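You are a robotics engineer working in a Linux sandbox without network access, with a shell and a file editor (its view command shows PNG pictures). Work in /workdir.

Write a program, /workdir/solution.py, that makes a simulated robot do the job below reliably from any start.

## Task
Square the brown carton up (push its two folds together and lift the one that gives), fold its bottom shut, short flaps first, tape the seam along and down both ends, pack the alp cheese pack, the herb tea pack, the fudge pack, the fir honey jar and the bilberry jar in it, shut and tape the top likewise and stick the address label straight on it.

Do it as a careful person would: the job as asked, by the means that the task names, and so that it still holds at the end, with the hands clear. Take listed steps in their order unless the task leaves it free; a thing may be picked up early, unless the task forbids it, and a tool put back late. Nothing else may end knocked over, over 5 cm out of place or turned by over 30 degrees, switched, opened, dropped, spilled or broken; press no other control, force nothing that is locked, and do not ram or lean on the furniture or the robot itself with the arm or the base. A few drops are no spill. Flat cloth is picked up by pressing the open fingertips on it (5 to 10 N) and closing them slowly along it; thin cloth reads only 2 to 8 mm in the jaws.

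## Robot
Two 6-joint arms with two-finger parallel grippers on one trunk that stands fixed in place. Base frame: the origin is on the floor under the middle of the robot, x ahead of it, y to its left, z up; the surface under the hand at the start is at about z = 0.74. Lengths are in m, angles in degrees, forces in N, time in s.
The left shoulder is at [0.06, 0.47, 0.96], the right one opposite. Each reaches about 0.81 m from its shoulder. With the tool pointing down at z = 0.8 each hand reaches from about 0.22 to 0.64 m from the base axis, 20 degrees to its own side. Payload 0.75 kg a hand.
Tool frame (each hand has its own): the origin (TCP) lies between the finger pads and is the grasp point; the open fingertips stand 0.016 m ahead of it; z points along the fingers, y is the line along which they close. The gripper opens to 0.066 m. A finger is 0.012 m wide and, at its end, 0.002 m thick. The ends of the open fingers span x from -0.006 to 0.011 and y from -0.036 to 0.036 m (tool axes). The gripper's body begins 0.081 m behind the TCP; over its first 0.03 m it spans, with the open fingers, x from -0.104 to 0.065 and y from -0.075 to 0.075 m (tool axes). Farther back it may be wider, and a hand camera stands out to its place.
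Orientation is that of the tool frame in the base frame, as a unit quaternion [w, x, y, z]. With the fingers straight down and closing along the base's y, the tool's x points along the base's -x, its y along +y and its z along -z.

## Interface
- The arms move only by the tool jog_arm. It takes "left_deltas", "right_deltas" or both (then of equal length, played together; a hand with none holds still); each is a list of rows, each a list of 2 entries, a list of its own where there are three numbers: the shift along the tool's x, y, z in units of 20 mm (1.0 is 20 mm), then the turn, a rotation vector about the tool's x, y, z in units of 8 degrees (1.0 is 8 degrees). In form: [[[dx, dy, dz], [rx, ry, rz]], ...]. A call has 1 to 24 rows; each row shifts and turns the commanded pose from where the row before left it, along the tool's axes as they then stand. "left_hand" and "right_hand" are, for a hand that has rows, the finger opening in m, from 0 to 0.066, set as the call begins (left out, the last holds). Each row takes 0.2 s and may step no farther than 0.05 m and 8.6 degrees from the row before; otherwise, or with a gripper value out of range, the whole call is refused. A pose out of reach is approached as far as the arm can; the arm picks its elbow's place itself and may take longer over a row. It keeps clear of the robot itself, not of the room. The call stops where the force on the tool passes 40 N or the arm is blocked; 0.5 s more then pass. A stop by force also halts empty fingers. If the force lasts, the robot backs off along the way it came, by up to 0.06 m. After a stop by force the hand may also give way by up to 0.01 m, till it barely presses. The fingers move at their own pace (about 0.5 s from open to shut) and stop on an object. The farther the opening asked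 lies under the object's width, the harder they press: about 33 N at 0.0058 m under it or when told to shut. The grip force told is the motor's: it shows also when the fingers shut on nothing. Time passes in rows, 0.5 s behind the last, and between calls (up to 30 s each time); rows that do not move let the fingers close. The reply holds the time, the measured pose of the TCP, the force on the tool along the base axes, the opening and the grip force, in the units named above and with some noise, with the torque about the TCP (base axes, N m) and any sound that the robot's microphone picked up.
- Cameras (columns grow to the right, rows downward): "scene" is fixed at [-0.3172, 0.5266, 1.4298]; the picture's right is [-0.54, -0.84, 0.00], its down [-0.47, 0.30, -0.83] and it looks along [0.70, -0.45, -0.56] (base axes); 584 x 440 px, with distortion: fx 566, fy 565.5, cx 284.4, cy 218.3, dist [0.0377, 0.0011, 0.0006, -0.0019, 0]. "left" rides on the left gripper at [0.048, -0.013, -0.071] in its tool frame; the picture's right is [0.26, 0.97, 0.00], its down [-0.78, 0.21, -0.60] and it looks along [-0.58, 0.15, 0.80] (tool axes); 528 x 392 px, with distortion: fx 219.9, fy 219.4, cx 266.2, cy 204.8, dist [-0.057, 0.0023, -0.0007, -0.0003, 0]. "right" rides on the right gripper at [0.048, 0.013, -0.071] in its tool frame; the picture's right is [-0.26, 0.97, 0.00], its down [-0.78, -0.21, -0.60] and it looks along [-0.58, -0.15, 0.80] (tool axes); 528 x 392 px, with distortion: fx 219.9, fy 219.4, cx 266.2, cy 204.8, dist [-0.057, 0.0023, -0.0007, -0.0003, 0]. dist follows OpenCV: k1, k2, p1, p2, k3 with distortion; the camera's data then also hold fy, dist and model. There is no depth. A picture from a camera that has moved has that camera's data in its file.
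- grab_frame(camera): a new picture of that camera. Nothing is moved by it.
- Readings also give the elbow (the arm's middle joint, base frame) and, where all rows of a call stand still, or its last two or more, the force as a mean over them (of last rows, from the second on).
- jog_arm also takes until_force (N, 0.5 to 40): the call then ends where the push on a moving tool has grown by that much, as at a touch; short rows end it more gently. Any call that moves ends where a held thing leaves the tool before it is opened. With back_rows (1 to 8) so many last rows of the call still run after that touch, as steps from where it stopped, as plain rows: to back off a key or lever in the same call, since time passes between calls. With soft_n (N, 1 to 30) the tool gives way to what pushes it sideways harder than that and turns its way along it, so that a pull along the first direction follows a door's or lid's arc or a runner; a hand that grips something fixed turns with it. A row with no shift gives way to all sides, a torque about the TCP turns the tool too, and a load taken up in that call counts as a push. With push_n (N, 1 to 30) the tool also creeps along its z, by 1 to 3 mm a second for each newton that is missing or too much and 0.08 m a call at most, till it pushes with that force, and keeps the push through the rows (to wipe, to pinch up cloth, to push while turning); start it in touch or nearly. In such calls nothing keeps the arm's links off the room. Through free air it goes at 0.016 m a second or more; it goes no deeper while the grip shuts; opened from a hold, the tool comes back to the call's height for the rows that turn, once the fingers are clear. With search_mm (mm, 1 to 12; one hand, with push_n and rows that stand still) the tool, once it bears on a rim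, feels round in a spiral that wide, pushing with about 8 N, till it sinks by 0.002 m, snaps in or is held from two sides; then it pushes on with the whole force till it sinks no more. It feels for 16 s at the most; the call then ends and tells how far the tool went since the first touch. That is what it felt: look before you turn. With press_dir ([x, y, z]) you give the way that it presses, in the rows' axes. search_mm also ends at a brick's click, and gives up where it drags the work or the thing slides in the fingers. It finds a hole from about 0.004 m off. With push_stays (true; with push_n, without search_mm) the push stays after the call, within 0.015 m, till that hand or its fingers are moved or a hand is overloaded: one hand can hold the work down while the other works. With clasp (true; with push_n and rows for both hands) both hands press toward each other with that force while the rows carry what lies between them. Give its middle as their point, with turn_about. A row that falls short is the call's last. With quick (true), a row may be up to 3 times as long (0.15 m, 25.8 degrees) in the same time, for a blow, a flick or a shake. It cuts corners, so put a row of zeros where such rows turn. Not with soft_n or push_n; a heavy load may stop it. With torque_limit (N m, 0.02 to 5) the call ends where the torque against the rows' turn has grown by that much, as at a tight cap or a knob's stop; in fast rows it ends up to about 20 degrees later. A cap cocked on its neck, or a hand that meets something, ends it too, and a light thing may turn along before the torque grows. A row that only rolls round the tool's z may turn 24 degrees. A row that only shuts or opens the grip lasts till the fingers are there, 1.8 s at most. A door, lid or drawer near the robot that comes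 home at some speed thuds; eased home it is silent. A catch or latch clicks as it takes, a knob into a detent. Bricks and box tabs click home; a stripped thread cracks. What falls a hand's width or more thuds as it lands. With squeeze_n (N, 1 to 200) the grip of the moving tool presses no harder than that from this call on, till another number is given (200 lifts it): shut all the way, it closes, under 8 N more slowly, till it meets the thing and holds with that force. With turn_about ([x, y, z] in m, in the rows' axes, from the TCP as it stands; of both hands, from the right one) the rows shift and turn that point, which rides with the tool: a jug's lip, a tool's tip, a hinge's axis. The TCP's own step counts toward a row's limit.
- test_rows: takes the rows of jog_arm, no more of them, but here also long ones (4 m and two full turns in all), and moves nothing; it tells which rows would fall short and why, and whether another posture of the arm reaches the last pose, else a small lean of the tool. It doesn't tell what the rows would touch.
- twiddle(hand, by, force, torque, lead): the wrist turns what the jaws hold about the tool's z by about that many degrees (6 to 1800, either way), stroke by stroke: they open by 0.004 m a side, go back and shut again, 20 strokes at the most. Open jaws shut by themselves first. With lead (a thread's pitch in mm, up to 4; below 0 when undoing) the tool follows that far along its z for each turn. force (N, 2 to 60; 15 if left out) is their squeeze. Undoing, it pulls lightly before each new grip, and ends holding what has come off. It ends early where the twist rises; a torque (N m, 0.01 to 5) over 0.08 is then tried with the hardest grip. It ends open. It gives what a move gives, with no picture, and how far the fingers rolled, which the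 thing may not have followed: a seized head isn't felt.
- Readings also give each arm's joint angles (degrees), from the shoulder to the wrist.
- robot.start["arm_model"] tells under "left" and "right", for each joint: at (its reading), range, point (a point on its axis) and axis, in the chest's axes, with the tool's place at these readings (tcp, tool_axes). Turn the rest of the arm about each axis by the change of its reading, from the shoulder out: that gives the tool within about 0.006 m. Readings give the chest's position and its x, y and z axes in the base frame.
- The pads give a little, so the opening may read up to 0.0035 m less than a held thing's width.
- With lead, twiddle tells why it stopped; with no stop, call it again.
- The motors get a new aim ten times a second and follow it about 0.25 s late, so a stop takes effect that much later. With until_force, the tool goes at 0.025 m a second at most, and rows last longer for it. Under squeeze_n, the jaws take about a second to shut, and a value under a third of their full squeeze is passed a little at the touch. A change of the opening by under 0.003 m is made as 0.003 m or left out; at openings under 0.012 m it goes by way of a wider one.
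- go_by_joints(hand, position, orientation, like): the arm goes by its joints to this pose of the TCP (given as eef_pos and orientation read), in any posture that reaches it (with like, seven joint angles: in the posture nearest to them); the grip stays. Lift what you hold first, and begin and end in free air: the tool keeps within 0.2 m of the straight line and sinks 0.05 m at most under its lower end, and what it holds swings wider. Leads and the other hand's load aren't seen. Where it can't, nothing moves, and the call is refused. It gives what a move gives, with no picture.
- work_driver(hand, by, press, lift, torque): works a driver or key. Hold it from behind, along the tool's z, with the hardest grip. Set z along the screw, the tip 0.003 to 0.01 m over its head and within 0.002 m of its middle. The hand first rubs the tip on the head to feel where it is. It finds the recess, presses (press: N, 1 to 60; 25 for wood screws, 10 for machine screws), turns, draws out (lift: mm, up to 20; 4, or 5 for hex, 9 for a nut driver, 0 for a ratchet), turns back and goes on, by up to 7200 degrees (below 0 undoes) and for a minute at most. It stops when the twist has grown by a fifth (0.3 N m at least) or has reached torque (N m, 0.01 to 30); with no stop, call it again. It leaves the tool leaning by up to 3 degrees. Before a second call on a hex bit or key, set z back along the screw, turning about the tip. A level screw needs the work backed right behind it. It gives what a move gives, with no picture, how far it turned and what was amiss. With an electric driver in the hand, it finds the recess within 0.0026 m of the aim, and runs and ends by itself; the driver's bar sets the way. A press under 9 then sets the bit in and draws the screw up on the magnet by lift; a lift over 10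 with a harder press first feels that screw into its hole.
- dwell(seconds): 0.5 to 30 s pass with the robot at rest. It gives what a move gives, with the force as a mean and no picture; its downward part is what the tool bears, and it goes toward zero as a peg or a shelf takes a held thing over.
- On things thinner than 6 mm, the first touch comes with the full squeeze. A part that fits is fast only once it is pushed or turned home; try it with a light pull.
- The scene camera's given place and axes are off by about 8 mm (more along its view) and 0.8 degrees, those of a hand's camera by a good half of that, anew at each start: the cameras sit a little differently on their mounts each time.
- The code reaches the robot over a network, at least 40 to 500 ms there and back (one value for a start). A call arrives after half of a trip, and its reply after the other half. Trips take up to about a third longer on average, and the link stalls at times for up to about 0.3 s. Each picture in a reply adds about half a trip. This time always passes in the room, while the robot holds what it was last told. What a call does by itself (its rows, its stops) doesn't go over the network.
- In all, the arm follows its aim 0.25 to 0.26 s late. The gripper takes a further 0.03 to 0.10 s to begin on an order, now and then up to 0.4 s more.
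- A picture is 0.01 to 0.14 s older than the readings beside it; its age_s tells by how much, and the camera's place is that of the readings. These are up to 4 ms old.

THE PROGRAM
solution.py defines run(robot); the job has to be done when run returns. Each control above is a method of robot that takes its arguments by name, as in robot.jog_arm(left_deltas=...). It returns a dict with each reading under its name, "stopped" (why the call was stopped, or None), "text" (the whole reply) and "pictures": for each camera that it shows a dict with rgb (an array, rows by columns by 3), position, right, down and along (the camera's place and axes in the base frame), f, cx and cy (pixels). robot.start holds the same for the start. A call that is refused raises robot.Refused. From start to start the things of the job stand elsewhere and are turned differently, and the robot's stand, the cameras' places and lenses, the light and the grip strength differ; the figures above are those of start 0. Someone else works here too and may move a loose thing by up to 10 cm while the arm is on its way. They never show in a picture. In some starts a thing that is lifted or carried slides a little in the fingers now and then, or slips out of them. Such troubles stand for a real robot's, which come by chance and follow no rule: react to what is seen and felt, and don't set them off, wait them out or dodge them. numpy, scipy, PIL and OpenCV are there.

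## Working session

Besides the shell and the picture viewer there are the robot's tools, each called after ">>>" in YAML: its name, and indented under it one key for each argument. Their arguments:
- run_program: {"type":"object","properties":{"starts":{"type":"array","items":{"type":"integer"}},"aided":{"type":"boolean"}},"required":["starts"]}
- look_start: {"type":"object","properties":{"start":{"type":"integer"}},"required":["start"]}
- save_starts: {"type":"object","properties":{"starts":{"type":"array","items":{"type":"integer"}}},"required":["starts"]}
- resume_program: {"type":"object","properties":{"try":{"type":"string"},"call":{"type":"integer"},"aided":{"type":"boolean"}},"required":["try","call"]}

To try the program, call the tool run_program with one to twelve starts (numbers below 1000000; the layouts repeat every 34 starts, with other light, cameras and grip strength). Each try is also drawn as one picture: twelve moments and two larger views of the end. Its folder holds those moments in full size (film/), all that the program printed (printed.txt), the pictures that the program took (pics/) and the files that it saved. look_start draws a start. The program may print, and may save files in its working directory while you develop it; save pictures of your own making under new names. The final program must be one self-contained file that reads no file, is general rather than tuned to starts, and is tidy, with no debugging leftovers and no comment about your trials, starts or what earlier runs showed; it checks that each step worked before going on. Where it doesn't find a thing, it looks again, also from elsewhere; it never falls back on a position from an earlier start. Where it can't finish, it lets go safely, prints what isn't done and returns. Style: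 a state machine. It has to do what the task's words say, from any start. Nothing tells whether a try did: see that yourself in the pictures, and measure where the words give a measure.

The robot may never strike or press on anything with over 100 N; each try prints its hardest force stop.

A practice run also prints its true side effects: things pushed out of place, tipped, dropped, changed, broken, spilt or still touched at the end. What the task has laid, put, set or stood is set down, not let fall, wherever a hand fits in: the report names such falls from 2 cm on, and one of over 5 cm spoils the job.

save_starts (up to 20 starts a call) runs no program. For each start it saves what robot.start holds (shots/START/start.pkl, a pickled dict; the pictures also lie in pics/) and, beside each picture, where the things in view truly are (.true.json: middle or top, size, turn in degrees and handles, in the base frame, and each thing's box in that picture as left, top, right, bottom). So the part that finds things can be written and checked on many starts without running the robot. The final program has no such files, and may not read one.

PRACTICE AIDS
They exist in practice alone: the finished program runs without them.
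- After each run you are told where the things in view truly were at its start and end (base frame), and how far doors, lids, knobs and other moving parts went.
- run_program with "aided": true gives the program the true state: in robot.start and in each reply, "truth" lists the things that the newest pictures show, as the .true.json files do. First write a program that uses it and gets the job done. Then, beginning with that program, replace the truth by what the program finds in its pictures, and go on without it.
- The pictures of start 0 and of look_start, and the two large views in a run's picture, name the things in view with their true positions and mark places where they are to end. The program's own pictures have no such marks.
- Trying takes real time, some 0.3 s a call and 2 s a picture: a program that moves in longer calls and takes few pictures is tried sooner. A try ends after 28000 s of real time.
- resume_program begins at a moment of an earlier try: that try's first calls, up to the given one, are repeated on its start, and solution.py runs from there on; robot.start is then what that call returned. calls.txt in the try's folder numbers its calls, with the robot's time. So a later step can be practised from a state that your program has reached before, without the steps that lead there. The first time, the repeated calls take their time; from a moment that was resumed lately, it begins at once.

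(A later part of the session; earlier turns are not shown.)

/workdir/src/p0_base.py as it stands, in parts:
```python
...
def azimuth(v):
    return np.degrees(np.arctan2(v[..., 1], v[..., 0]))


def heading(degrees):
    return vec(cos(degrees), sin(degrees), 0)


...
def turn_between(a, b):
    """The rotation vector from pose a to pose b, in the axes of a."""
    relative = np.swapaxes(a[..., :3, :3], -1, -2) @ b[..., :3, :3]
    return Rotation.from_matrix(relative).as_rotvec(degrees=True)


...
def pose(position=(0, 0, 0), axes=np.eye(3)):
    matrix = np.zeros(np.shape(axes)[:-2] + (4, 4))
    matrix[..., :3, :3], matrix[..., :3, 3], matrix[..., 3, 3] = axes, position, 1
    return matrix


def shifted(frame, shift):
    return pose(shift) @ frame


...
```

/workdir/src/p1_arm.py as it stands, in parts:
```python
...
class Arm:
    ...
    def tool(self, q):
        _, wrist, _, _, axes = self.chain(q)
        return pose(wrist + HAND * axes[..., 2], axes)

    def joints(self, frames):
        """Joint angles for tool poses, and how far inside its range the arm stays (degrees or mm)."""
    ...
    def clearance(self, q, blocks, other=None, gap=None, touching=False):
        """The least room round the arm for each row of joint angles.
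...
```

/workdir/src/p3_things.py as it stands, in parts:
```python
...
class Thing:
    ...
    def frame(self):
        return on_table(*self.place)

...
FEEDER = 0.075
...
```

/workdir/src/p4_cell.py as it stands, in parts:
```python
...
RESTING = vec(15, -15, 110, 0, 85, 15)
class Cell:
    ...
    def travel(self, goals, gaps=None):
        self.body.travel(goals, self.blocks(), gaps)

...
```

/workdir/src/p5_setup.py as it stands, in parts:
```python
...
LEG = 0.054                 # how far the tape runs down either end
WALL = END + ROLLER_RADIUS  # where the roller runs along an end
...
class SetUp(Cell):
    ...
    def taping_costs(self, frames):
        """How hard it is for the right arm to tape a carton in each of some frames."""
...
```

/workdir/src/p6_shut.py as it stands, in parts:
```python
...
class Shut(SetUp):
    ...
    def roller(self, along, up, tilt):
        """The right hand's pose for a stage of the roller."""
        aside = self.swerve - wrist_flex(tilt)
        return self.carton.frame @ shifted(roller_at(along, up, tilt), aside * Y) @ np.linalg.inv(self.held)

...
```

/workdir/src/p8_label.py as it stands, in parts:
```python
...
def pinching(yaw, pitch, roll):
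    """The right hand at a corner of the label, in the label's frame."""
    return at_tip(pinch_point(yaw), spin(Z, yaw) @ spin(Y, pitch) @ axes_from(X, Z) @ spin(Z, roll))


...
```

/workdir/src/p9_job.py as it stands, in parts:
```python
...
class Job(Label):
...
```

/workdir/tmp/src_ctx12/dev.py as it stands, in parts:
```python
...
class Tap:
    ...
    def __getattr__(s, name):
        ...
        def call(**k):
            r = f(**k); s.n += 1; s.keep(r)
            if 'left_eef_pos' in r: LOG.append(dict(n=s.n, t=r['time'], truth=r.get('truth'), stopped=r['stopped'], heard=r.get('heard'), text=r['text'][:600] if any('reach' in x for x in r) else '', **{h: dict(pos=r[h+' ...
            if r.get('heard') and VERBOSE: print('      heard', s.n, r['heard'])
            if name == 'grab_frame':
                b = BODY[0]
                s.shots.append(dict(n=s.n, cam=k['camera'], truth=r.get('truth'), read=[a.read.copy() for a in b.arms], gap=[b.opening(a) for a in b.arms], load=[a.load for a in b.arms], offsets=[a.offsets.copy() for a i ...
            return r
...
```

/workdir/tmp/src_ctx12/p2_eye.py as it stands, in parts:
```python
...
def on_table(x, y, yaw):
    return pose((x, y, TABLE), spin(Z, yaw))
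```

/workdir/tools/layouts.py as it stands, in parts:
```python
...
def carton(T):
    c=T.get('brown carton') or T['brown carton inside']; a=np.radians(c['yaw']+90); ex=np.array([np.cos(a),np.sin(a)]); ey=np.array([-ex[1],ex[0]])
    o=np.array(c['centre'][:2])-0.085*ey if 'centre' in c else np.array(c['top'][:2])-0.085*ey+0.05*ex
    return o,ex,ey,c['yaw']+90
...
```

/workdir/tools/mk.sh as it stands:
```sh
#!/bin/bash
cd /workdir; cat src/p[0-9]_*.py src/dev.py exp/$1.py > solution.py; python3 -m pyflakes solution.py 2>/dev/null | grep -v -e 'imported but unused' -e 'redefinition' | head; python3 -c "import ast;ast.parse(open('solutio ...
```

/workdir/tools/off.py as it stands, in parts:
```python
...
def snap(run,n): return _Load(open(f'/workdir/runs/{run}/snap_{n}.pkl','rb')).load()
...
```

View /workdir/tmp/m.png

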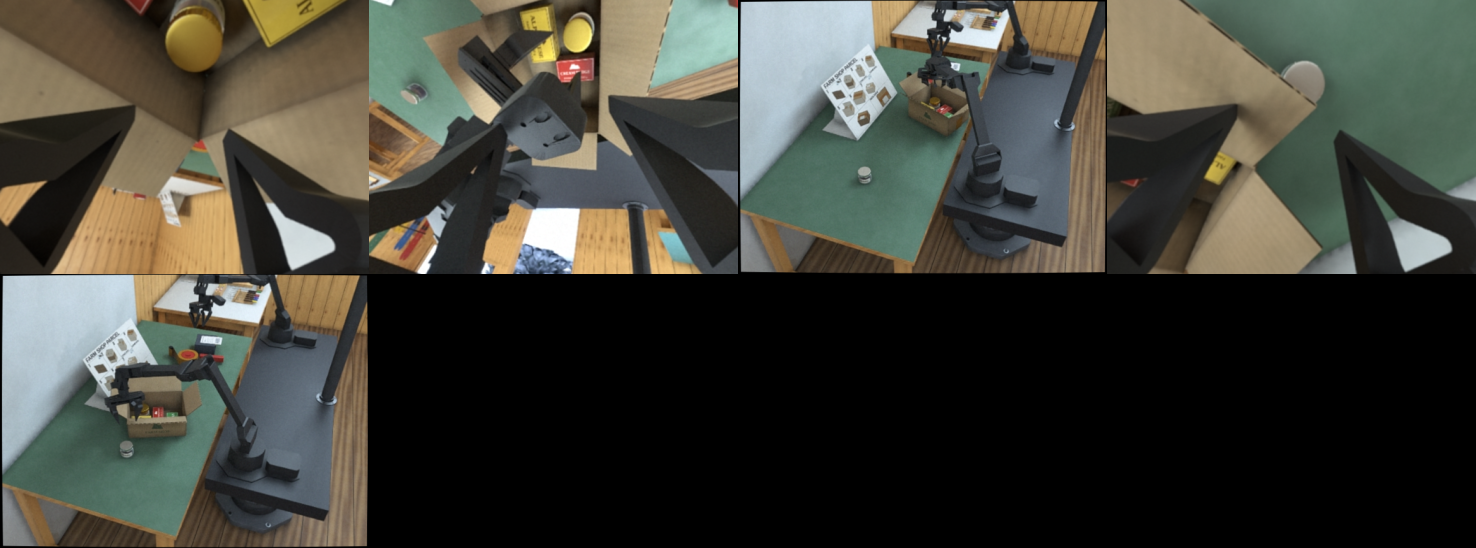

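```bash
cd /workdir && awk '/taping costs/{print} /\] tape$/{f=1} f&&c<60{print; c++}' runs/071_start7/printed.txt | cut -c1-190 | grep -v '^ *$' | sed -n '1,4p;14,45p'; echo; awk '/taping costs/{print} /\] tape$/{f=1} f&&c<38{print; c++}' runs/071_start16/printed.txt | cut -c1-190 | sed -n '1,4p;16,36p'
```

```text
[218 344s] taping costs 0.0 0.0
[230 367s] tape
[237 378s] box [0.345 -0.043 0.882] az 155 sh 90 [89 50 89 52] sup 0.88 | true [0.34 -0.046 0.881] az 154 up -1.00 bB50 bW90 fB50 lB88 lW90 rB88 rW90
[237 378s] gun [50.318 0.004 -0.003 0 -0.001 -0 0.253 -0.055 0.811] 0.73 281 true [-181 -6 -6] own [-179 -5 -11] box [340 -45 881] 154 50 F [2 4 -5] [-6 2 1]
[263 403s] [-0.128 0.013 0 ] true [-129 2 11] own [-103 -1 10] box [340 -43 881] 154 90 F [-4 -0 -5] [-3 2 16]
[265 404s] [-0.124 0.016 0 ] true [-128 3 12] own [-102 -1 12] box [340 -43 881] 154 90 F [-7 -5 -1] [-2 2 16]
[267 404s] [-0.121 0.018 0 ] true [-119 2 17] own [-98 -1 16] box [340 -43 881] 154 90 F [-4 -2 -1] [-2 -1 13]
[269 406s] [-0.075 0.012 6 ] true [-74 5 16] own [-73 1 13] box [340 -43 881] 154 90 F [-3 -6 13] [-3 2 15] rip
[271 409s] [-0.04 0.012 8 ] true [-46 9 16] own [-45 3 12] box [340 -43 881] 154 90 F [-2 -2 12] [-3 1 15] rip
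[277 422s] [0.02 0.012 20 ] true [-1 9 16] own [14 1 8] box [340 -45 881] 154 90 F [-1 -1 12] [-0 1 7] rip, rip
[279 426s] [0.07 0.012 34 ] true [45 8 15] own [62 1 -0] box [340 -45 881] 154 90 F [-3 3 1] [1 0 7] rip, rip
[281 431s] [0.115 0.012 54 ] true [101 6 14] own [114 -2 -7] box [340 -45 881] 154 90 F [-6 5 -0] [1 -1 8] rip, rip, rip
[283 432s] [0.12 0.012 58 ] true [108 5 14] own [120 -4 -8] box [340 -45 881] 154 90 F [-6 5 -2] [-0 0 9]
[285 433s] [0.124 0.012 58 ] true [112 3 14] own [124 -6 -8] box [340 -45 881] 154 90 F [-6 5 -2] [-0 0 8]
[287 434s] [0.128 0.012 58 ] true [116 2 14] own [128 -5 -7] box [340 -45 881] 154 90 F [-6 6 -3] [-1 0 8]
[289 435s] [0.132 0.012 58 ] true [120 1 14] own [131 -6 -7] box [340 -45 881] 154 90 F [-6 6 -3] [-0 -1 8]
[291 435s] [0.136 0.012 58 ] true [129 0 11] own [138 -6 -8] box [340 -45 881] 154 90 F [-4 6 -3] [-2 1 8]
[293 436s] [0.14 0.012 58 ] true [148 1 -12] own [144 -4 -14] box [340 -45 881] 154 90 F [-7 5 -6] [0 1 8]
[295 437s] [0.144 0.012 58 ] true [149 1 -12] own [147 -5 -15] box [340 -45 881] 154 90 F [-7 6 -6] [1 -0 9]
[297 438s] [0.148 0.012 58 ] true [152 -0 -11] own [151 -6 -15] box [340 -45 881] 154 90 F [-6 6 -6] [-0 0 8]
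[299 439s] [0.152 0.012 58 ] true [157 -1 -12] own [155 -5 -16] box [340 -45 881] 154 90 F [-7 6 -6] [-0 1 8]
[301 440s] [0.156 0.012 58 ] true [161 1 -11] own [159 -6 -15] box [340 -45 881] 154 90 F [-6 6 -6] [0 -0 8]
[303 441s] [0.16 0.012 58 ] true [165 2 -12] own [163 -6 -15] box [340 -45 881] 154 90 F [-7 6 -6] [-0 -0 9]
[305 442s] [0.164 0.012 58 ] true [170 0 -14] own [167 -6 -16] box [340 -45 881] 154 90 F [-7 6 -5] [0 -1 9]
While trying to tape the seam: the roller does not get round the carton's edge.
[306 445s] TROUBLE [('tape', 2043), ('lay_tape', 2074), ('round_edge', 2029)]
[311 453s] tape
[319 470s] box [0.344 -0.036 0.882] az 155 sh 89 [89 52 89 52] sup 0.75 | true [0.341 -0.037 0.881] az 154 up -1.00 bB90 bW90 fB90 lB90 lW90 rB90 rW90
[319 470s] box [0.344 -0.037 0.882] az 155 sh 90 [90 90 90 91] sup 0.85 | true [0.341 -0.037 0.881] az 154 up -1.00 bB90 bW90 fB90 lB90 lW90 rB90 rW90
[319 470s] gun [50.329 0.009 0.003 0 -0.001 0 0.076 -0.071 0.484] 0.61 329 true [-178 8 -31] own [-176 5 -28] box [341 -37 881] 155 90 F [-4 -5 -3] [-5 2 2]
[324 480s] [-0.148 -0.058 -3 ] true [-149 4 -55] own [-147 1 -61] box [340 -38 881] 155 90 F [-6 -7 -1] [-0 3 20]
[327 483s] [-0.136 -0.042 -3 ] true [-138 -2 -42] own [-114 -2 -41] box [340 -38 881] 155 90 F [-6 -4 -6] [-0 2 20] rip
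[329 485s] [-0.136 -0.008 0 ] true [-136 -2 -8] own [-113 -2 -9] box [340 -38 881] 155 90 F [-5 -1 -8] [0 2 21] rip
[331 486s] [-0.136 -0.002 0 ] true [-137 -3 -0] own [-113 -2 -2] box [340 -38 881] 155 90 F [-2 6 -10] [-0 2 20]
[333 487s] [-0.136 0 0 ] true [-136 -3 5] own [-112 -1 4] box [340 -38 881] 155 90 F [0 5 -8] [-1 2 19]
[335 488s] [-0.136 0.003 0 ] true [-127 -3 12] own [-105 -3 12] box [340 -38 881] 155 90 F [1 5 -8] [-1 2 19]

[208 352s] taping costs 0.31 0.0
[222 380s] tape
[229 392s] box [0.396 -0.046 0.882] az 147 sh 91 [89 51 89 52] sup 0.86 | true [0.399 -0.046 0.881] az 146 up -1.00 bB50 bW89 fB50 fT2 lB88 rB91 rW91
[229 392s] gun [52.049 0.003 -0.005 0 0 -0.001 -0.046 -0.1 0.44 ] 0.65 433 true [-176 -13 1] own [-176 -8 -9] box [399 -45 881] 147 50 F [2 4 -5] [-2 -1 -1]
[256 417s] [-0.075 0.012 6 ] true [-74 13 16] own [-75 8 11] box [400 -43 881] 147 90 F [-1 -6 11] [-4 2 10] rip
[258 419s] [-0.04 0.012 8 ] true [-46 9 16] own [-47 5 12] box [400 -43 881] 147 90 F [-1 -0 5] [-3 0 11] rip
[265 434s] [0.02 0.012 20 ] true [-4 8 16] own [9 -1 6] box [400 -43 881] 147 90 F [-2 4 5] [-2 -1 11] rip, rip
[267 438s] [0.07 0.012 34 ] true [49 6 15] own [63 -2 1] box [400 -43 881] 146 90 F [-3 5 1] [-1 -1 11] rip, rip, rip
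[269 443s] [0.115 0.012 54 ] true [103 4 13] own [112 -5 -4] box [400 -43 881] 146 90 F [-5 5 -1] [-2 -1 11] rip, rip
[271 444s] [0.12 0.012 58 ] true [111 1 12] own [119 -6 -5] box [400 -43 881] 146 90 F [-6 7 -3] [-1 0 11] rip
[273 445s] [0.124 0.012 58 ] true [115 4 13] own [122 -7 -5] box [400 -43 881] 146 90 F [-6 7 -3] [-0 0 11]
[275 446s] [0.128 0.012 58 ] true [119 3 13] own [127 -5 -5] box [399 -43 881] 146 90 F [-7 7 -3] [-1 -1 10]
[277 447s] [0.132 0.012 58 ] true [123 2 13] own [131 -6 -5] box [399 -43 881] 146 90 F [-6 7 -3] [-0 -1 12]
While trying to tape the seam: the right arm can't follow its way.
[278 450s] TROUBLE [('tape', 2043), ('lay_tape', 2074), ('round_edge', 2027)]
[282 456s] tape
[290 473s] box [0.398 -0.037 0.882] az 148 sh 91 [89 53 89 53] sup 0.72 | true [0.399 -0.035 0.881] az 147 up -1.00 bB90 bW89 fB90 lB90 rB91 rW91
[290 473s] box [0.396 -0.036 0.882] az 148 sh 91 [90 89 90 91] sup 0.87 | true [0.399 -0.035 0.881] az 147 up -1.00 bB90 bW89 fB90 lB90 rB91 rW91
[290 473s] gun [52.393 0.005 -0.004 0 0.001 -0 0.179 -0.107 0.669] 0.64 487 true [-178 12 -22] own [-178 9 -26] box [399 -35 881] 147 90 F [-4 -5 -2] [-2 0 -1]
[295 483s] [-0.148 -0.058 -3 ] true [-149 4 -54] own [-147 0 -60] box [398 -36 882] 148 90 F [-4 -8 -2] [2 -1 13]
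[297 486s] [-0.136 -0.042 -3 ] true [-135 2 -40] own [-117 -1 -41] box [398 -36 882] 147 90 F [-8 -5 -4] [5 -2 14] rip
[299 488s] [-0.136 -0.008 0 ] true [-137 2 -7] own [-115 -1 -8] box [397 -36 882] 147 90 F [-2 5 -9] [6 -1 15] rip
[301 489s] [-0.136 -0.002 0 ] true [-134 0 6] own [-112 -3 5] box [397 -36 882] 147 90 F [1 6 -7] [4 -1 14]
[303 490s] [-0.136 0 0 ] true [-130 2 10] own [-108 -2 10] box [397 -36 882] 147 90 F [1 7 -7] [2 -0 13] rip
[305 491s] [-0.136 0.003 0 ] true [-126 1 14] own [-106 -2 12] box [397 -36 882] 147 90 F [1 7 -6] [2 -1 13]
```

```bash
cd /workdir && cat > tmp/v.py <<'E'
exec(open('/workdir/tools/off.py').read())
import re
print([(k,v['range']) for k,v in enumerate(pickle.load(open('/workdir/shots/0/start.pkl','rb'))['arm_model']['right']['joints'])] if 'joints' in pickle.load(open('/workdir/shots/0/start.pkl','rb'))['arm_model']['right'] else pickle.load(open('/workdir/shots/0/start.pkl','rb'))['arm_model']['right'])
for run,n in (('071_start16',282),('071_start7',468)):
    j=snap(run,n); print(j.carton.frame[:3,3],azimuth(j.carton.frame[:3,0]),j.swerve,j.taping_costs([j.carton.frame]),j.edge)
    for st in (-WALL,-LEG,-3),(0,0.012,15),(0.115,0.012,54),(0.136,0.012,58),(0.152,0.012,58),(WALL,-0.012,63),(WALL,-LEG,63),(WALL+.04,-.01,40):
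        print(st,*j.right.joints(j.roller(*st)))
for f in sorted(glob.glob('runs/06[5-9]_*/printed.txt')+glob.glob('runs/07*/printed.txt')):
    seq=[]
    for l in open(f):
        m=re.match(r'\[\d+ \d+s\] \[(\S+) 0.012 5[48] ?\] true \[(\S+) (\S+) (\S+)\] own \[(\S+) (\S+) (\S+)\]',l)
        if m: seq.append([float(x) for x in m.groups()])
        elif seq:
            s=np.array(seq); k=np.argmax(s[:,3]<4) if (s[:,3]<4).any() else len(s)-1
            print(f[5:-12],'lvl',s[0,6],'pre',s[max(k-2,0):k,6],'post',s[k:k+2,6],'at',s[k,0],'true',s[k,[1,3]],'n',len(s)-k); seq=[]
print([re.findall(r'gun \[(\S+)',open(f).read())[i][:4] for f in sorted(glob.glob('runs/071*/printed.txt')) for i in range(len(re.findall(r'gun \[(\S+)',open(f).read()))) if float(re.findall(r'gun \[(\S+)',open(f).read())[i].strip(']'))>10])
E
python3 tmp/v.py | cut -c1-260
```

```text
{'at': [55.37, 33.11, 0.0, 55.06, 0.0, 92.59, 55.34], 'range': [[-175.0, 175.0], [-104.0, 70.0], [0.0, 0.0], [2.0, 178.0], [-175.0, 175.0], [-105.0, 126.0], [-175.0, 175.0]], 'point': [[0.06, -0.47, -0.0481], [0.06, -0.47, 0.0], [0.06, -0.47, 0.0], [0.1815, -0
[ 0.396 -0.046  0.882] 147.16326122327902 -0.005934218755716928 [0.274] 0.31999999999999984
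(-0.1355, -0.054, -3) [ 28.017  28.383  53.795  21.432  66.168 -31.68 ] 36.22626833205367
(0, 0.012, 15) [ 57.947  15.749  60.987 -13.605  65.197  -3.357] 50.25133757157915
(0.115, 0.012, 54) [ 94.128  42.572  38.448 -61.67   88.154  12.444] 11.970684367571094
(0.136, 0.012, 58) [ 97.028  54.032  20.397 -65.504  94.139   5.285] -3.0361769525339977
(0.152, 0.012, 58) [ 98.247  58.865  11.31  -66.205  96.939   1.862] -12.796584103225928
(0.1355, -0.012, 63) [ 97.944  58.885  20.489 -69.318  93.508   6.876] -2.9973019090588915
(0.1355, -0.054, 63) [ 97.944  56.214  33.783 -69.037  89.722  16.807] 6.674456190447153
(0.17550000000000002, -0.01, 40) [ 93.902  44.927  27.198 -50.741  90.39   13.376] 0.8742226846740753
[ 0.344 -0.031  0.882] 155.66313193264997 -0.01239516547362207 [0.] 0.2049999999999999
(-0.1355, -0.054, -3) [ 33.632  30.454  47.421  20.564  72.252 -32.324] 24.89627714119913
(0, 0.012, 15) [ 63.862  14.512  60.107 -12.807  68.383  -6.196] 49.168411541641646
(0.115, 0.012, 54) [102.165  37.741  45.888 -62.095  88.446  14.452] 22.43547186975592
(0.136, 0.012, 58) [105.194  45.697  35.241 -65.674  93.03   10.961] 8.224457769364868
(0.152, 0.012, 58) [106.45   51.772  23.683 -66.302  96.386   6.438] -1.4113845846107642
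(0.1355, -0.012, 63) [106.176  50.37   36.14  -69.469  92.647  13.351] 9.227369026267084
(0.1355, -0.054, 63) [106.176  50.502  43.916 -69.307  89.859  20.754] 15.497844198064797
(0.17550000000000002, -0.01, 40) [101.753  38.547  37.058 -50.95   89.644  15.59 ] 10.290282401509753
069_start4 lvl -1.0 pre [-2. -2.] post [-15.] at 0.14 true [140.  -7.] n 1
070_start14 lvl 3.0 pre [2. 0.] post [-2.] at 0.144 true [140.   2.] n 1
070_start14 lvl 4.0 pre [4. 3.] post [-1. -4.] at 0.136 true [139.   3.] n 6
070_start8 lvl 2.0 pre [2. 1.] post [ -4. -10.] at 0.136 true [141.  -4.] n 2
070_start8 lvl 2.0 pre [2. 0.] post [ -7. -11.] at 0.136 true [142.  -4.] n 2
070_start8 lvl 2.0 pre [2. 2.] post [-1. -8.] at 0.132 true [139.  -0.] n 2
070_start8 lvl 3.0 pre [3. 3.] post [-8.] at 0.136 true [141.  -4.] n 1
071_start13 lvl -0.0 pre [-1. -3.] post [-10. -12.] at 0.14 true [142.  -5.] n 2
071_start13 lvl 0.0 pre [ 0. -1.] post [-14.] at 0.144 true [142.  -7.] n 1
071_start16 lvl -4.0 pre [-5. -5.] post [-5.] at 0.132 true [123.  13.] n 1
071_start16 lvl -2.0 pre [] post [-2.] at 0.115 true [107.  13.] n 1
071_start16 lvl -1.0 pre [-2. -2.] post [-5. -9.] at 0.132 true [142.  -5.] n 5
071_start16 lvl -5.0 pre [-6. -6.] post [-13. -18.] at 0.14 true [147. -16.] n 2
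071_start20 lvl 2.0 pre [1. 1.] post [ -1. -10.] at 0.136 true [140.  -0.] n 2
071_start20 lvl 3.0 pre [2. 2.] post [-8.] at 0.14 true [140.  -4.] n 1
071_start27 lvl -0.0 pre [-1. -1.] post [ -9. -12.] at 0.132 true [141.  -3.] n 2
071_start27 lvl -1.0 pre [-2. -2.] post [ -9. -13.] at 0.136 true [141.  -5.] n 2
071_start3 lvl 0.0 pre [-0. -1.] post [-12.] at 0.136 true [143.  -7.] n 1
071_start3 lvl -1.0 pre [-1. -2.] post [-13.] at 0.144 true [142.  -8.] n 1
071_start7 lvl -7.0 pre [-7. -8.] post [-14. -15.] at 0.14 true [148. -12.] n 7
071_start7 lvl -4.0 pre [-2. -2.] post [-5. -8.] at 0.136 true [140.  -1.] n 8
071_start7 lvl -8.0 pre [-7. -7.] post [ -7. -14.] at 0.14 true [142.  -3.] n 4
['51.1', '48.3', '52.0', '52.3', '54.9', '50.5', '53.3', '46.9', '48.2', '48.0', '49.7', '49.2', '49.1', '50.3', '50.3', '53.7']
```

```bash
cd /workdir && cat > tmp/v.py <<'E'
exec(open('/workdir/tools/off.py').read())
import re
for f in sorted(glob.glob('runs/0[67]*/log.pkl')):
    for e in pickle.load(open(f,'rb')):
        if e.get('text'):
            m=re.search(r'[^\n]*reach[^\n]*',e['text']); print(f[5:-8],e['n'],m.group(0)[:330] if m else e['text'][:50]); print('    ',e['right']['q'],e['right']['aim'].round(),e['left']['q'])
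E
python3 tmp/v.py | tail -16; grep -E 'pinch|thing addr' runs/071_start27/printed.txt | head -3
```

```text
     [44.6, 7.4, 0.0, 154.4, -55.0, 63.1, 70.7] [ 45.  15. 154. -60.  60.  79.] [39.4, -17.3, 0.0, 131.3, 53.1, 44.9, -25.1]
071_start27 845 time: 1583.5
left_eef_pos: [0.2506, 0.1697, 1.0132
     [44.5, 8.1, 0.0, 154.1, -55.1, 62.7, 71.2] [ 45.  15. 154. -60.  60.  79.] [38.8, -17.8, 0.0, 131.0, 53.8, 45.3, -25.9]
071_start27 848 time: 1587.5
left_eef_pos: [0.2515, 0.1698, 1.0162
     [44.5, 8.2, 0.0, 154.3, -55.1, 62.7, 71.2] [ 45.   8. 154. -57.  64.  72.] [38.4, -18.1, 0.0, 131.0, 54.5, 45.5, -26.7]
071_start7 385 time: 539.9
left_eef_pos: [0.3712, 0.0605, 1.0227]
     [116.9, 29.5, 0.0, 57.2, -77.2, 97.0, -1.3] [114.  33.  41. -72.  99.  -6.] [41.3, 12.7, 0.0, 90.6, 39.7, 53.2, 28.1]
071_start7 387 time: 542.0
left_eef_pos: [0.3711, 0.0604, 1.0237]
     [117.4, 29.5, 0.0, 56.3, -78.5, 97.7, -7.7] [120.  31.  52. -74. 101.  -4.] [41.3, 12.7, 0.0, 90.6, 39.7, 53.2, 28.1]
071_start7 390 time: 548.6
left_eef_pos: [0.3715, 0.0605, 1.0259]
     [61.2, 35.3, 0.0, 13.5, -16.4, 109.4, -21.0] [ 34.  32.  16.  17. 100. -25.] [41.3, 12.5, 0.0, 90.4, 39.7, 53.3, 28.1]
[803 1507s] thing address label [0.317 -0.557 -3.967] [0.82 0.84] ([0.32, -0.553, 0.815], -94.0)
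[803 1507s] pinch (-65, 35, 180)
[816 1531s] thing address label [0.317 -0.555 -3.854] [0.77 0.82] ([0.32, -0.553, 0.815], -94.0)
```

```bash
cd /workdir && sed -i "s/text=r\['text'\]\[:600\] if any('reach' in x for x in r) else ''/text=' '.join(f'{x}: {r[x]}' for x in r if 'reach' in x)/" src/dev.py && sed -i "s/^            if r.get('heard') and VERBOSE: print('      heard', s.n, r\['heard'\])/            if name == 'jog_arm' and LOG[-1]['text']: print('      REACH', s.n, LOG[-1]['text'][:300])/" src/dev.py && cat > exp/e26.py <<'E'
def main(robot):
    c=Job(robot); b=c.body; r=c.right
    c.travel({a:RESTING for a in c.arms})
    def probe(goal):
        rows=[]; a=r.tool(r.sent)
        for g in goal:
            rows.append([((a[:3,:3].T@(g-a)[:3,3])/0.02).tolist(),(turn_between(a,g)/8).tolist()]); a=g
        t=robot.test_rows(right_deltas=rows); return {k:v for k,v in t.items() if k not in('pictures','text','stopped')} or t['text']
    for x,y in (0.317,-0.557),(0.33,-0.5),(0.30,-0.45),(0.35,-0.6):
        frame=on_table(x,y,-4)@pose(FEEDER*Z)
        for opt in (-65,35,180),(-65,45,180),(-50,45,180),(65,35,0),(-65,35,0),(-75,35,180):
            grip=frame@pinching(*opt); w=[shifted(grip,-0.035*heading(-4+opt[0])+0.06*Z),shifted(grip,-0.035*heading(-4+opt[0])),grip]
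            q,m=r.joints(w)
            if m.min()<0: continue
            try: b.travel({r:shifted(w[0],0.08*Z)},[])
            except Trouble as e: print('T',e); continue
            print((x,y),opt,q[1].round(),r.clearance(q,[],None,0.03).round(3),str(probe(w))[:330])
E
bash tools/mk.sh e26
```

```text
(no output)
```

>>> run_program:
  starts: [27]
  aided: true

```text
start 27: the program ran to its end; ended at 145 s after 62 calls; force stops 0; side effects: none; picture: runs/072_start27/film.png
truly, at the start (base frame, m): brown carton middle [0.332, -0.044, 0.742], turned -83.0 degrees; alp cheese pack middle [0.235, 0.16, 0.761], turned -178.0 degrees; brown carton inside top [0.283, -0.05, 0.829], turned -83.0 degrees; herb tea pack middle [0.353, 0.177, 0.762], turned -159.0 degrees; fudge pack middle [0.541, 0.236, 0.756], turned 147.0 degrees; fir honey jar middle [0.492, 0.342, 0.764], turned -28.0 degrees; bilberry jar middle [0.247, 0.318, 0.764], turned 175.0 degrees; address label middle [0.32, -0.553, 0.815], turned -94.0 degrees; brown carton left wall middle [0.328, -0.009, 0.749], turned to 2.0 degrees (shut 90.0, open 0.0); brown carton front top flap middle [0.43, -0.032, 0.742], turned to 0.0 degrees (shut 90.0, open 0.0); brown carton left top flap middle [0.422, 0.003, 0.749], turned to 0.0 degrees (shut 90.0, open 0.0); brown carton back wall middle [0.353, -0.212, 0.752], turned to 178.0 degrees (shut 90.0, open 0.0); brown carton front bottom flap middle [0.234, -0.056, 0.742], turned to 0.0 degrees (shut 90.0, open 0.0); brown carton left bottom flap middle [0.234, -0.021, 0.749], turned to 0.0 degrees (shut 90.0, open 0.0); brown carton back top flap middle [0.451, -0.2, 0.752], turned to 0.0 degrees (shut 90.0, open 0.0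); brown carton back bottom flap middle [0.255, -0.225, 0.752], turned to 0.0 degrees (shut 90.0, open 0.0)
truly, at the end (base frame, m): brown carton middle [0.332, -0.044, 0.742], turned -83.0 degrees; alp cheese pack middle [0.235, 0.16, 0.761], turned -178.0 degrees; brown carton inside top [0.283, -0.05, 0.829], turned -83.0 degrees; herb tea pack middle [0.353, 0.177, 0.762], turned -159.0 degrees; fudge pack middle [0.541, 0.236, 0.756], turned 147.0 degrees; fir honey jar middle [0.492, 0.342, 0.764], turned -28.0 degrees; bilberry jar middle [0.247, 0.318, 0.764], turned 175.0 degrees; address label middle [0.32, -0.553, 0.815], turned -94.0 degrees; label feeder middle [0.345, -0.555, 0.777], turned -94.0 degrees; red tape gun middle [0.359, -0.395, 0.769], turned 6.0 degrees; brown carton back bottom flap middle [0.255, -0.225, 0.752], turned to 0.0 degrees (shut 90.0, open 0.0); brown carton back wall middle [0.353, -0.212, 0.752], turned to 178.0 degrees (shut 90.0, open 0.0); brown carton back top flap middle [0.451, -0.2, 0.752], turned to 0.0 degrees (shut 90.0, open 0.0)
truly, parts that move: brown carton left wall turns from 90 (shut) to 0 (open) degrees: 2 at the start, 2 to 2 on the way, 2 at the end; brown carton front top flap turns from 90 (shut) to 0 (open) degrees: 0 at the start, 0 to 0 on the way, 0 at the end; brown carton left top flap turns from 90 (shut) to 0 (open) degrees: 0 at the start, 0 to 0 on the way, 0 at the end; brown carton back wall turns from 90 (shut) to 0 (open) degrees: 178 at the start, 178 to 178 on the way, 178 at the end; brown carton front bottom flap turns from 90 (shut) to 0 (open) degrees: 0 at the start, 0 to 0 on the way, 0 at the end; brown carton left bottom flap turns from 90 (shut) to 0 (open) degrees: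 0 at the start, 0 to 0 on the way, 0 at the end; brown carton back top flap turns from 90 (shut) to 0 (open) degrees: 0 at the start, 0 to 0 on the way, 0 at the end; brown carton back bottom flap turns from 90 (shut) to 0 (open) degrees: 0 at the start, 0 to 0 on the way, 0 at the end
```

```bash
cd /workdir && grep -v '^ *$' runs/072_start27/printed.txt | sed "s/{'[a-z_ ]*': //" | cut -c1-300
```

```text
(0.317, -0.557) (-65, 35, 180) [ 44.  15. 154. -61.  60.  79.] [0.026 0.016 0.019] '', 'truth': [{'name': 'brown carton', 'centre': [0.332, -0.044, 0.742], 'size': [0.24, 0.111, 0.004], 'yaw': -83.0, 'tilt': 0, 'foot_top_z': [0.74, 0.744]}, {'name': 'alp cheese pack', 'centre': [0.235, 0.16, 0.761],
(0.317, -0.557) (-65, 45, 180) [ 37.   6. 156. -59.  52.  68.] [0.033 0.02  0.03 ] '', 'truth': [{'name': 'brown carton', 'centre': [0.332, -0.044, 0.742], 'size': [0.24, 0.111, 0.004], 'yaw': -83.0, 'tilt': 0, 'foot_top_z': [0.74, 0.744]}, {'name': 'alp cheese pack', 'centre': [0.235, 0.16, 0.761],
(0.317, -0.557) (-50, 45, 180) [ 40.   1. 166. -73.  48.  71.] [ 0.012 -0.003  0.011] "row 2, 3 (row 2: the arm would meet the robot's body; short by 0.027 m and 0.0 degrees; another posture of the arm reaches the last pose)", 'truth': [{'name': 'brown carton', 'centre': [0.332, -0.044, 0.742], 'siz
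(0.317, -0.557) (65, 35, 0) [-70.  24. 130.  40.  73. -70.] [0.051 0.018 0.017] '', 'truth': [{'name': 'brown carton', 'centre': [0.332, -0.044, 0.742], 'size': [0.24, 0.111, 0.004], 'yaw': -83.0, 'tilt': 0, 'foot_top_z': [0.74, 0.744]}, {'name': 'alp cheese pack', 'centre': [0.235, 0.16, 0.761], 's
(0.317, -0.557) (-65, 35, 0) [  44.   15.  154.  -61.   60. -101.] [-0.006 -0.026 -0.023] "row 2, 3 (row 2: the arm would meet the robot's body; short by 0.056 m and 0.0 degrees; no clear posture reaches the last pose from here; it does with the tool turned by [8.0, 10.0, -9.0] degrees about the bas
(0.317, -0.557) (-75, 35, 180) [ 40.  17. 148. -54.  63.  75.] [0.047 0.022 0.026] '', 'truth': [{'name': 'brown carton', 'centre': [0.332, -0.044, 0.742], 'size': [0.24, 0.111, 0.004], 'yaw': -83.0, 'tilt': 0, 'foot_top_z': [0.74, 0.744]}, {'name': 'alp cheese pack', 'centre': [0.235, 0.16, 0.761],
(0.33, -0.5) (-65, 35, 180) [ 52.  19. 144. -51.  65.  74.] [0.057 0.019 0.026] '', 'truth': [{'name': 'brown carton', 'centre': [0.332, -0.044, 0.742], 'size': [0.24, 0.111, 0.004], 'yaw': -83.0, 'tilt': 0, 'foot_top_z': [0.74, 0.744]}, {'name': 'alp cheese pack', 'centre': [0.235, 0.16, 0.761], 's
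(0.33, -0.5) (-65, 45, 180) [ 47.  10. 147. -49.  58.  66.] [0.063 0.035 0.04 ] '', 'truth': [{'name': 'brown carton', 'centre': [0.332, -0.044, 0.742], 'size': [0.24, 0.111, 0.004], 'yaw': -83.0, 'tilt': 0, 'foot_top_z': [0.74, 0.744]}, {'name': 'alp cheese pack', 'centre': [0.235, 0.16, 0.761], 's
(0.33, -0.5) (-50, 45, 180) [ 51.   6. 156. -60.  52.  67.] [0.035 0.006 0.022] '', 'truth': [{'name': 'brown carton', 'centre': [0.332, -0.044, 0.742], 'size': [0.24, 0.111, 0.004], 'yaw': -83.0, 'tilt': 0, 'foot_top_z': [0.74, 0.744]}, {'name': 'alp cheese pack', 'centre': [0.235, 0.16, 0.761], 's
(0.33, -0.5) (65, 35, 0) [-63.  20. 140.  48.  67. -72.] [0.046 0.01  0.02 ] '', 'truth': [{'name': 'brown carton', 'centre': [0.332, -0.044, 0.742], 'size': [0.24, 0.111, 0.004], 'yaw': -83.0, 'tilt': 0, 'foot_top_z': [0.74, 0.744]}, {'name': 'alp cheese pack', 'centre': [0.235, 0.16, 0.761], 'size
(0.33, -0.5) (-65, 35, 0) [  52.   19.  144.  -51.   65. -106.] [0.037 0.019 0.008] "row 3 (row 3: the arm would meet the robot's body; short by 0.033 m and 0.0 degrees; no clear posture reaches the last pose from here; it does with the tool turned by [-12.0, 2.0, -9.0] degrees about the base axes)"
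(0.33, -0.5) (-75, 35, 180) [ 47.  21. 138. -45.  69.  72.] [0.076 0.03  0.035] '', 'truth': [{'name': 'brown carton', 'centre': [0.332, -0.044, 0.742], 'size': [0.24, 0.111, 0.004], 'yaw': -83.0, 'tilt': 0, 'foot_top_z': [0.74, 0.744]}, {'name': 'alp cheese pack', 'centre': [0.235, 0.16, 0.761], 's
(0.3, -0.45) (-65, 35, 180) [ 64.  21. 139. -40.  70.  74.] [ 0.042 -0.001  0.012] '', 'truth': [{'name': 'brown carton', 'centre': [0.332, -0.044, 0.742], 'size': [0.24, 0.111, 0.004], 'yaw': -83.0, 'tilt': 0, 'foot_top_z': [0.74, 0.744]}, {'name': 'alp cheese pack', 'centre': [0.235, 0.16, 0.761],
(0.3, -0.45) (-65, 45, 180) [ 59.  13. 142. -38.  63.  68.] [0.057 0.009 0.019] '', 'truth': [{'name': 'brown carton', 'centre': [0.332, -0.044, 0.742], 'size': [0.24, 0.111, 0.004], 'yaw': -83.0, 'tilt': 0, 'foot_top_z': [0.74, 0.744]}, {'name': 'alp cheese pack', 'centre': [0.235, 0.16, 0.761], 's
(0.3, -0.45) (-50, 45, 180) [ 66.   9. 150. -46.  58.  69.] [ 0.042 -0.002  0.001] "row 2, 3 (row 2: the arm would meet the robot's body; short by 0.024 m and 0.0 degrees; no clear posture reaches the last pose from here; it does with the tool turned by [-13.0, 0.0, -8.0] degrees about the base axes
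(0.3, -0.45) (65, 35, 0) [-64.  16. 152.  50.  62. -79.] [ 0.021 -0.021 -0.006] "row 2, 3 (row 2: the arm would meet the robot's body; short by 0.032 m and 0.0 degrees; no clear posture reaches the last pose from here; it does with the tool turned by [-13.0, 7.0, 0.0] degrees about the base axes)", 
(0.3, -0.45) (-65, 35, 0) [  64.   21.  139.  -40.   70. -106.] [ 0.042 -0.001  0.012] "row 2 (row 2: the arm would meet the robot's body; short by 0.015 m and 0.0 degrees; another posture of the arm reaches the last pose)", 'truth': [{'name': 'brown carton', 'centre': [0.332, -0.044, 0.742], 'size'
(0.3, -0.45) (-75, 35, 180) [ 58.  23. 133. -35.  74.  73.] [0.055 0.017 0.018] '', 'truth': [{'name': 'brown carton', 'centre': [0.332, -0.044, 0.742], 'size': [0.24, 0.111, 0.004], 'yaw': -83.0, 'tilt': 0, 'foot_top_z': [0.74, 0.744]}, {'name': 'alp cheese pack', 'centre': [0.235, 0.16, 0.761], 's
(0.35, -0.6) (-65, 35, 180) [ 28.  15. 154. -76.  57.  77.] [0.053 0.031 0.04 ] '', 'truth': [{'name': 'brown carton', 'centre': [0.332, -0.044, 0.742], 'size': [0.24, 0.111, 0.004], 'yaw': -83.0, 'tilt': 0, 'foot_top_z': [0.74, 0.744]}, {'name': 'alp cheese pack', 'centre': [0.235, 0.16, 0.761], 's
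(0.35, -0.6) (-65, 45, 180) [ 21.   6. 155. -72.  48.  64.] [0.062 0.044 0.053] '', 'truth': [{'name': 'brown carton', 'centre': [0.332, -0.044, 0.742], 'size': [0.24, 0.111, 0.004], 'yaw': -83.0, 'tilt': 0, 'foot_top_z': [0.74, 0.744]}, {'name': 'alp cheese pack', 'centre': [0.235, 0.16, 0.761], 's
(0.35, -0.6) (-50, 45, 180) [ 18.   1. 164. -93.  42.  69.] [0.048 0.021 0.04 ] '', 'truth': [{'name': 'brown carton', 'centre': [0.332, -0.044, 0.742], 'size': [0.24, 0.111, 0.004], 'yaw': -83.0, 'tilt': 0, 'foot_top_z': [0.74, 0.744]}, {'name': 'alp cheese pack', 'centre': [0.235, 0.16, 0.761], 's
(0.35, -0.6) (65, 35, 0) [-67.  29. 118.  41.  78. -64.] [0.086 0.055 0.041] '', 'truth': [{'name': 'brown carton', 'centre': [0.332, -0.044, 0.742], 'size': [0.24, 0.111, 0.004], 'yaw': -83.0, 'tilt': 0, 'foot_top_z': [0.74, 0.744]}, {'name': 'alp cheese pack', 'centre': [0.235, 0.16, 0.761], 'size
(0.35, -0.6) (-65, 35, 0) [  28.   15.  154.  -76.   57. -103.] [ 0.017 -0.003  0.014] "row 2, 3 (row 2: the arm would meet the robot's body; short by 0.033 m and 0.0 degrees; no clear posture reaches the last pose from here; it does with the tool turned by [14.0, 5.0, 0.0] degrees about the base ax
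(0.35, -0.6) (-75, 35, 180) [ 26.  18. 147. -66.  60.  73.] [0.071 0.045 0.051] '', 'truth': [{'name': 'brown carton', 'centre': [0.332, -0.044, 0.742], 'size': [0.24, 0.111, 0.004], 'yaw': -83.0, 'tilt': 0, 'foot_top_z': [0.74, 0.744]}, {'name': 'alp cheese pack', 'centre': [0.235, 0.16, 0.761], 's
calls 62 real 122s cpu 1s
```

```bash
cd /workdir && for s in 8 14 20 16 7; do echo "## $s"; awk '/\] make_room/{f=1} /\] stand_up/{f=0} f' runs/071_start$s/printed.txt | grep -v -E 'confirm|thing tape|^ *$|TROUBLE|\] [a-z_]+$' | sed -E 's/(\.[0-9]{4})[0-9]+/\1/g; s/dict_values//' | cut -c1-150 | uniq | head -22; done
```

```text
## 8
[86 150s] flat [0.346 -0.13 31.074] 0.82
[118 203s] flat [0.452 -0.09 14.517] 0.94
[118 203s] ([(-0.025, 35, 0, 180), (0.018, 15, 0, 0)])
[128 216s] table [0 0 0.002] [0 0 0.001]
[132 222s] ahead 0.0011 -0.0020 [0.508 -0.258 0.761]
[136 228s] lag -0.0025 31.6
[151 258s] box [0.337 0.048 0.828] az 108 sh 84 [-0 -0 -0 0] sup 0.31 | true [0.42 0.036 0.759] az 108 up 0.00 bW159 lW21
[151 258s] box [0.339 0.044 0.828] az 108 sh 84 [-0 -0 -0 0] sup 0.31 | true [0.42 0.036 0.759] az 108 up 0.00 bW159 lW21
[151 258s] flat [0.442 0.026 17.711] 0.4
[151 258s] box [0.429 0.02 0.771] az 105 sh 20 [0 -0 0 0] sup 0.27 | true [0.42 0.036 0.759] az 108 up 0.00 bW159 lW21
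[151 258s] box [0.429 0.02 0.771] az 105 sh 20 [0 -0 0 0] sup 0.26 | true [0.42 0.036 0.759] az 108 up 0.00 bW159 lW21
[151 258s] box [0.364 0.063 0.806] az 108 sh 48 [0 -0 0 -0] sup 0.30 | true [0.42 0.036 0.759] az 108 up 0.00 bW159 lW21
[151 258s] box [0.364 0.064 0.806] az 108 sh 48 [0 -0 0 -0] sup 0.29 | true [0.42 0.036 0.759] az 108 up 0.00 bW159 lW21
[151 258s] box [0.341 0.049 0.825] az 108 sh 74 [-0 -0 -0 0] sup 0.28 | true [0.42 0.036 0.759] az 108 up 0.00 bW159 lW21
[151 258s] box [0.341 0.049 0.826] az 108 sh 75 [-0 -0 -0 0] sup 0.28 | true [0.42 0.036 0.759] az 108 up 0.00 bW159 lW21
While trying to make its walls stay square: the carton was not found.
[159 269s] box [0.337 0.047 0.828] az 108 sh 84 [-0 -0 -0 0] sup 0.30 | true [0.42 0.036 0.759] az 108 up 0.00 bW159 lW21
[159 269s] box [0.338 0.044 0.828] az 108 sh 84 [-0 -0 -0 0] sup 0.30 | true [0.42 0.036 0.759] az 108 up 0.00 bW159 lW21
[159 269s] flat [0.443 0.026 17.675] 0.4
[159 269s] box [0.43 0.02 0.771] az 105 sh 20 [0 -0 0 0] sup 0.27 | true [0.42 0.036 0.759] az 108 up 0.00 bW159 lW21
[159 269s] box [0.43 0.021 0.77 ] az 105 sh 19 [0 -0 0 0] sup 0.25 | true [0.42 0.036 0.759] az 108 up 0.00 bW159 lW21
[159 269s] box [0.364 0.063 0.806] az 108 sh 48 [0 -0 -0 -0] sup 0.30 | true [0.42 0.036 0.759] az 108 up 0.00 bW159 lW21
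## 14
[44 81s] flat [0.416 0.099 -0.311] 0.93
[74 126s] flat [0.431 0.101 7.417] 0.94
[74 126s] ([(0.025, 35, -20, 0), (0, 0, -20, 0)])
[85 141s] table [0 0 0] [0 0 0]
[90 148s] ahead 0.0066 0.0133 [0.453 -0.057 0.767]
While trying to square the carton up: a finger missed its fold.
[101 162s] flat [0.43 0.084 7.292] 0.95
[113 181s] ([(0.025, 35, -20, 0), (-0.018, -28, 0, 0)])
[121 191s] table [0 0 0.001] [0 0 0.001]
[126 198s] ahead -0.0043 -0.0002 [0.454 -0.091 0.759]
[130 205s] lag -0.0008 30.1
[146 241s] box [0.415 0.186 0.828] az 98 sh 85 [-0 0 0 0] sup 0.34 | true [0.438 0.121 0.756] az 98 up -0.24 bW161 lW19 rW19
[146 241s] box [0.415 0.186 0.828] az 98 sh 85 [-0 0 0 0] sup 0.33 | true [0.438 0.121 0.756] az 98 up -0.24 bW161 lW19 rW19
[146 241s] flat [0.442 0.114 8.369] 0.41
[146 241s] box [0.44 0.115 0.772] az 98 sh 20 [-0 0 0 -0] sup 0.94 | true [0.438 0.121 0.756] az 98 up -0.24 bW161 lW19 rW19
[146 241s] box [0.44 0.115 0.772] az 98 sh 20 [0 0 1 -0] sup 0.94 | true [0.438 0.121 0.756] az 98 up -0.24 bW161 lW19 rW19
While trying to make its walls stay square: the walls have sunk back.
[157 255s] box [0.441 0.116 0.772] az 98 sh 20 [0 1 -0 -0] sup 0.93 | true [0.437 0.097 0.743] az 98 up -0.18 bW161 lW19 rW19
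[157 255s] box [0.441 0.116 0.772] az 98 sh 20 [0 1 0 -0] sup 0.94 | true [0.437 0.097 0.743] az 98 up -0.18 bW161 lW19 rW19
[157 255s] ([(0.025, 35, -20, 180), (-0.018, 0, -20, 0)])
[169 273s] ahead -0.0028 0.0029 [0.449 -0.048 0.809]
[184 305s] box [0.439 0.083 0.828] az 94 sh 91 [1 0 -0 -0] sup 0.93 | true [0.441 0.087 0.829] az 95 up -0.00 bW89 lW91 rW91
## 20
[44 87s] flat [0.453 0.122 -10.561] 0.93
[56 111s] ([(0, 35, 0, 0), (-0.018, 0, -20, 0)])
[66 128s] table [0 0 -0] [0 0 -0]
[71 136s] ahead 0.0078 0.0115 [0.405 -0.033 0.765]
While trying to square the carton up: a finger missed its fold.
[82 153s] flat [0.446 0.093 -11.598] 0.89
[82 153s] ([(0, 35, 0, 0), (-0.018, 0, 0, 180)])
[91 170s] table [0 0 0] [0 0 -0]
[96 178s] ahead -0.0036 0.0030 [0.4 -0.071 0.758]
[100 185s] lag -0.0026 32.0
[116 223s] box [0.349 0.176 0.828] az 85 sh 86 [0 0 0 -0] sup 0.30 | true [0.449 0.064 0.761] az 76 up 0.23 bW154 lW26 rW26
[116 223s] box [0.352 0.176 0.828] az 83 sh 84 [0 0 0 0] sup 0.29 | true [0.449 0.064 0.761] az 76 up 0.23 bW154 lW26 rW26
[116 223s] flat [0.448 0.086 -13.347] 0.42
[116 223s] box [0.448 0.091 0.781] az 77 sh 27 [0 0 -0 -0] sup 0.90 | true [0.449 0.064 0.761] az 76 up 0.23 bW154 lW26 rW26
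[116 223s] box [0.447 0.091 0.781] az 77 sh 27 [0 0 -0 -0] sup 0.91 | true [0.449 0.064 0.761] az 76 up 0.23 bW154 lW26 rW26
While trying to make its walls stay square: the walls have sunk back.
[127 240s] box [0.447 0.09 0.781] az 76 sh 27 [-0 0 0 -0] sup 0.93 | true [0.437 0.086 0.764] az 76 up -0.24 bW154 lW26
[127 240s] box [0.447 0.09 0.781] az 76 sh 27 [-0 1 0 -0] sup 0.93 | true [0.437 0.086 0.764] az 76 up -0.24 bW154 lW26
[127 240s] ([(0, 35, 0, 180), (0, -15, 0, 180)])
[139 263s] ahead -0.0066 0.0023 [0.419 -0.069 0.826]
[154 296s] box [0.436 0.041 0.828] az 77 sh 91 [0 0 0 0] sup 0.95 | true [0.434 0.041 0.829] az 76 up 0.00 bW89 lW91 rW91
[154 296s] box [0.436 0.041 0.828] az 77 sh 91 [0 0 0 1] sup 0.94 | true [0.434 0.041 0.829] az 76 up 0.00 bW89 lW91 rW91
## 16
[62 96s] flat [0.443 -0.085 9.685] 0.68
[62 96s] box [0.437 -0.083 0.769] az 99 sh 18 [0 -0 0 0] sup 0.66 | true [0.451 -0.081 0.725] az 99 up 0.40 bW178 lW2 rW2
[62 96s] box [0.437 -0.083 0.767] az 99 sh 17 [-0 -0 1 0] sup 0.68 | true [0.451 -0.081 0.725] az 99 up 0.40 bW178 lW2 rW2
[62 96s] box [0.41 -0.088 0.804] az 85 sh 45 [-0 -0 -0 -0] sup 0.22 | true [0.451 -0.081 0.725] az 99 up 0.40 bW178 lW2 rW2
[62 96s] box [0.409 -0.088 0.804] az 86 sh 45 [-0 -0 -0 -0] sup 0.22 | true [0.451 -0.081 0.725] az 99 up 0.40 bW178 lW2 rW2
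[62 96s] box [0.416 -0.197 0.823] az 97 sh 70 [-0 0 -0 0] sup 0.30 | true [0.451 -0.081 0.725] az 99 up 0.40 bW178 lW2 rW2
[62 96s] box [0.416 -0.199 0.823] az 97 sh 70 [-0 -0 0 0] sup 0.31 | true [0.451 -0.081 0.725] az 99 up 0.40 bW178 lW2 rW2
[62 96s] ([(-0.025, 26, 0, 180), (-0.018, 0, 0, 0)])
[73 116s] ahead 0.0007 0.0041 [0.449 -0.247 0.799]
[88 147s] box [0.33 -0.05 0.828] az 102 sh 93 [-0 0 0 0] sup 0.30 | true [0.45 -0.116 0.717] az 100 up -0.05 bW178 lW2 rW2
[88 147s] box [0.331 -0.047 0.828] az 101 sh 94 [0 -0 0 0] sup 0.31 | true [0.45 -0.116 0.717] az 100 up -0.05 bW178 lW2 rW2
[88 147s] flat [0.445 -0.088 10.054] 0.7
[88 147s] box [0.441 -0.088 0.75 ] az 100 sh 6 [0 0 0 0] sup 0.75 | true [0.45 -0.116 0.717] az 100 up -0.05 bW178 lW2 rW2
[88 147s] box [0.448 -0.088 0.745] az 100 sh 2 [1 0 0 1] sup 0.86 | true [0.45 -0.116 0.717] az 100 up -0.05 bW178 lW2 rW2
While trying to make its walls stay square: the walls have sunk back.
[99 162s] box [0.447 -0.087 0.744] az 100 sh 2 [0 -0 0 1] sup 0.87 | true [0.44 -0.085 0.725] az 100 up -0.39 bW178 lW2 rW2
[99 162s] box [0.447 -0.087 0.744] az 100 sh 2 [0 -0 0 1] sup 0.85 | true [0.44 -0.085 0.725] az 100 up -0.39 bW178 lW2 rW2
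[99 162s] ([(0, 26, 0, 180), (0, 0, 0, 0)])
[111 176s] ahead 0.0021 -0.0007 [0.479 -0.256 0.756]
[115 182s] lag -0.0006 30.8
[130 212s] box [0.428 -0.038 0.828] az 100 sh 91 [-1 -1 0 -0] sup 0.95 | true [0.429 -0.038 0.829] az 99 up -0.00 bW90 lW90 rW90
## 7
[44 70s] flat [0.455 0.041 5.537] 0.91
[56 86s] ([(-0.025, 26, -20, 0), (0.018, -15, 0, 0)])
[64 97s] table [0 0 0.001] [0 0 0.001]
[69 103s] ahead -0.0014 -0.0025 [0.504 -0.132 0.762]
[73 109s] lag 0.0125 2.0
[80 119s] ahead -0.0001 0.0006 [0.502 -0.131 0.754]
[84 125s] lag 0.0129 2.0
While trying to square the carton up: the folds do not give.
[97 141s] flat [0.471 0.039 10.312] 0.92
[97 141s] ([(0.025, 26, 0, 180), (0.018, 0, -20, 0)])
[107 156s] table [0 0 0.001] [0 0 0.001]
[112 162s] ahead -0.0001 0.0006 [0.523 -0.127 0.762]
[116 168s] lag 0.0115 2.0
[123 178s] ahead -0.0001 0.0008 [0.52 -0.126 0.76 ]
[127 184s] lag 0.0035 27.4
[142 213s] box [0.47 0.012 0.828] az 95 sh 91 [-0 0 1 1] sup 0.91 | true [0.466 0.008 0.829] az 95 up -0.00 bW90 lW90 rW90
[142 213s] box [0.47 0.012 0.828] az 95 sh 91 [-0 0 1 2] sup 0.92 | true [0.466 0.008 0.829] az 95 up -0.00 bW90 lW90 rW90
```

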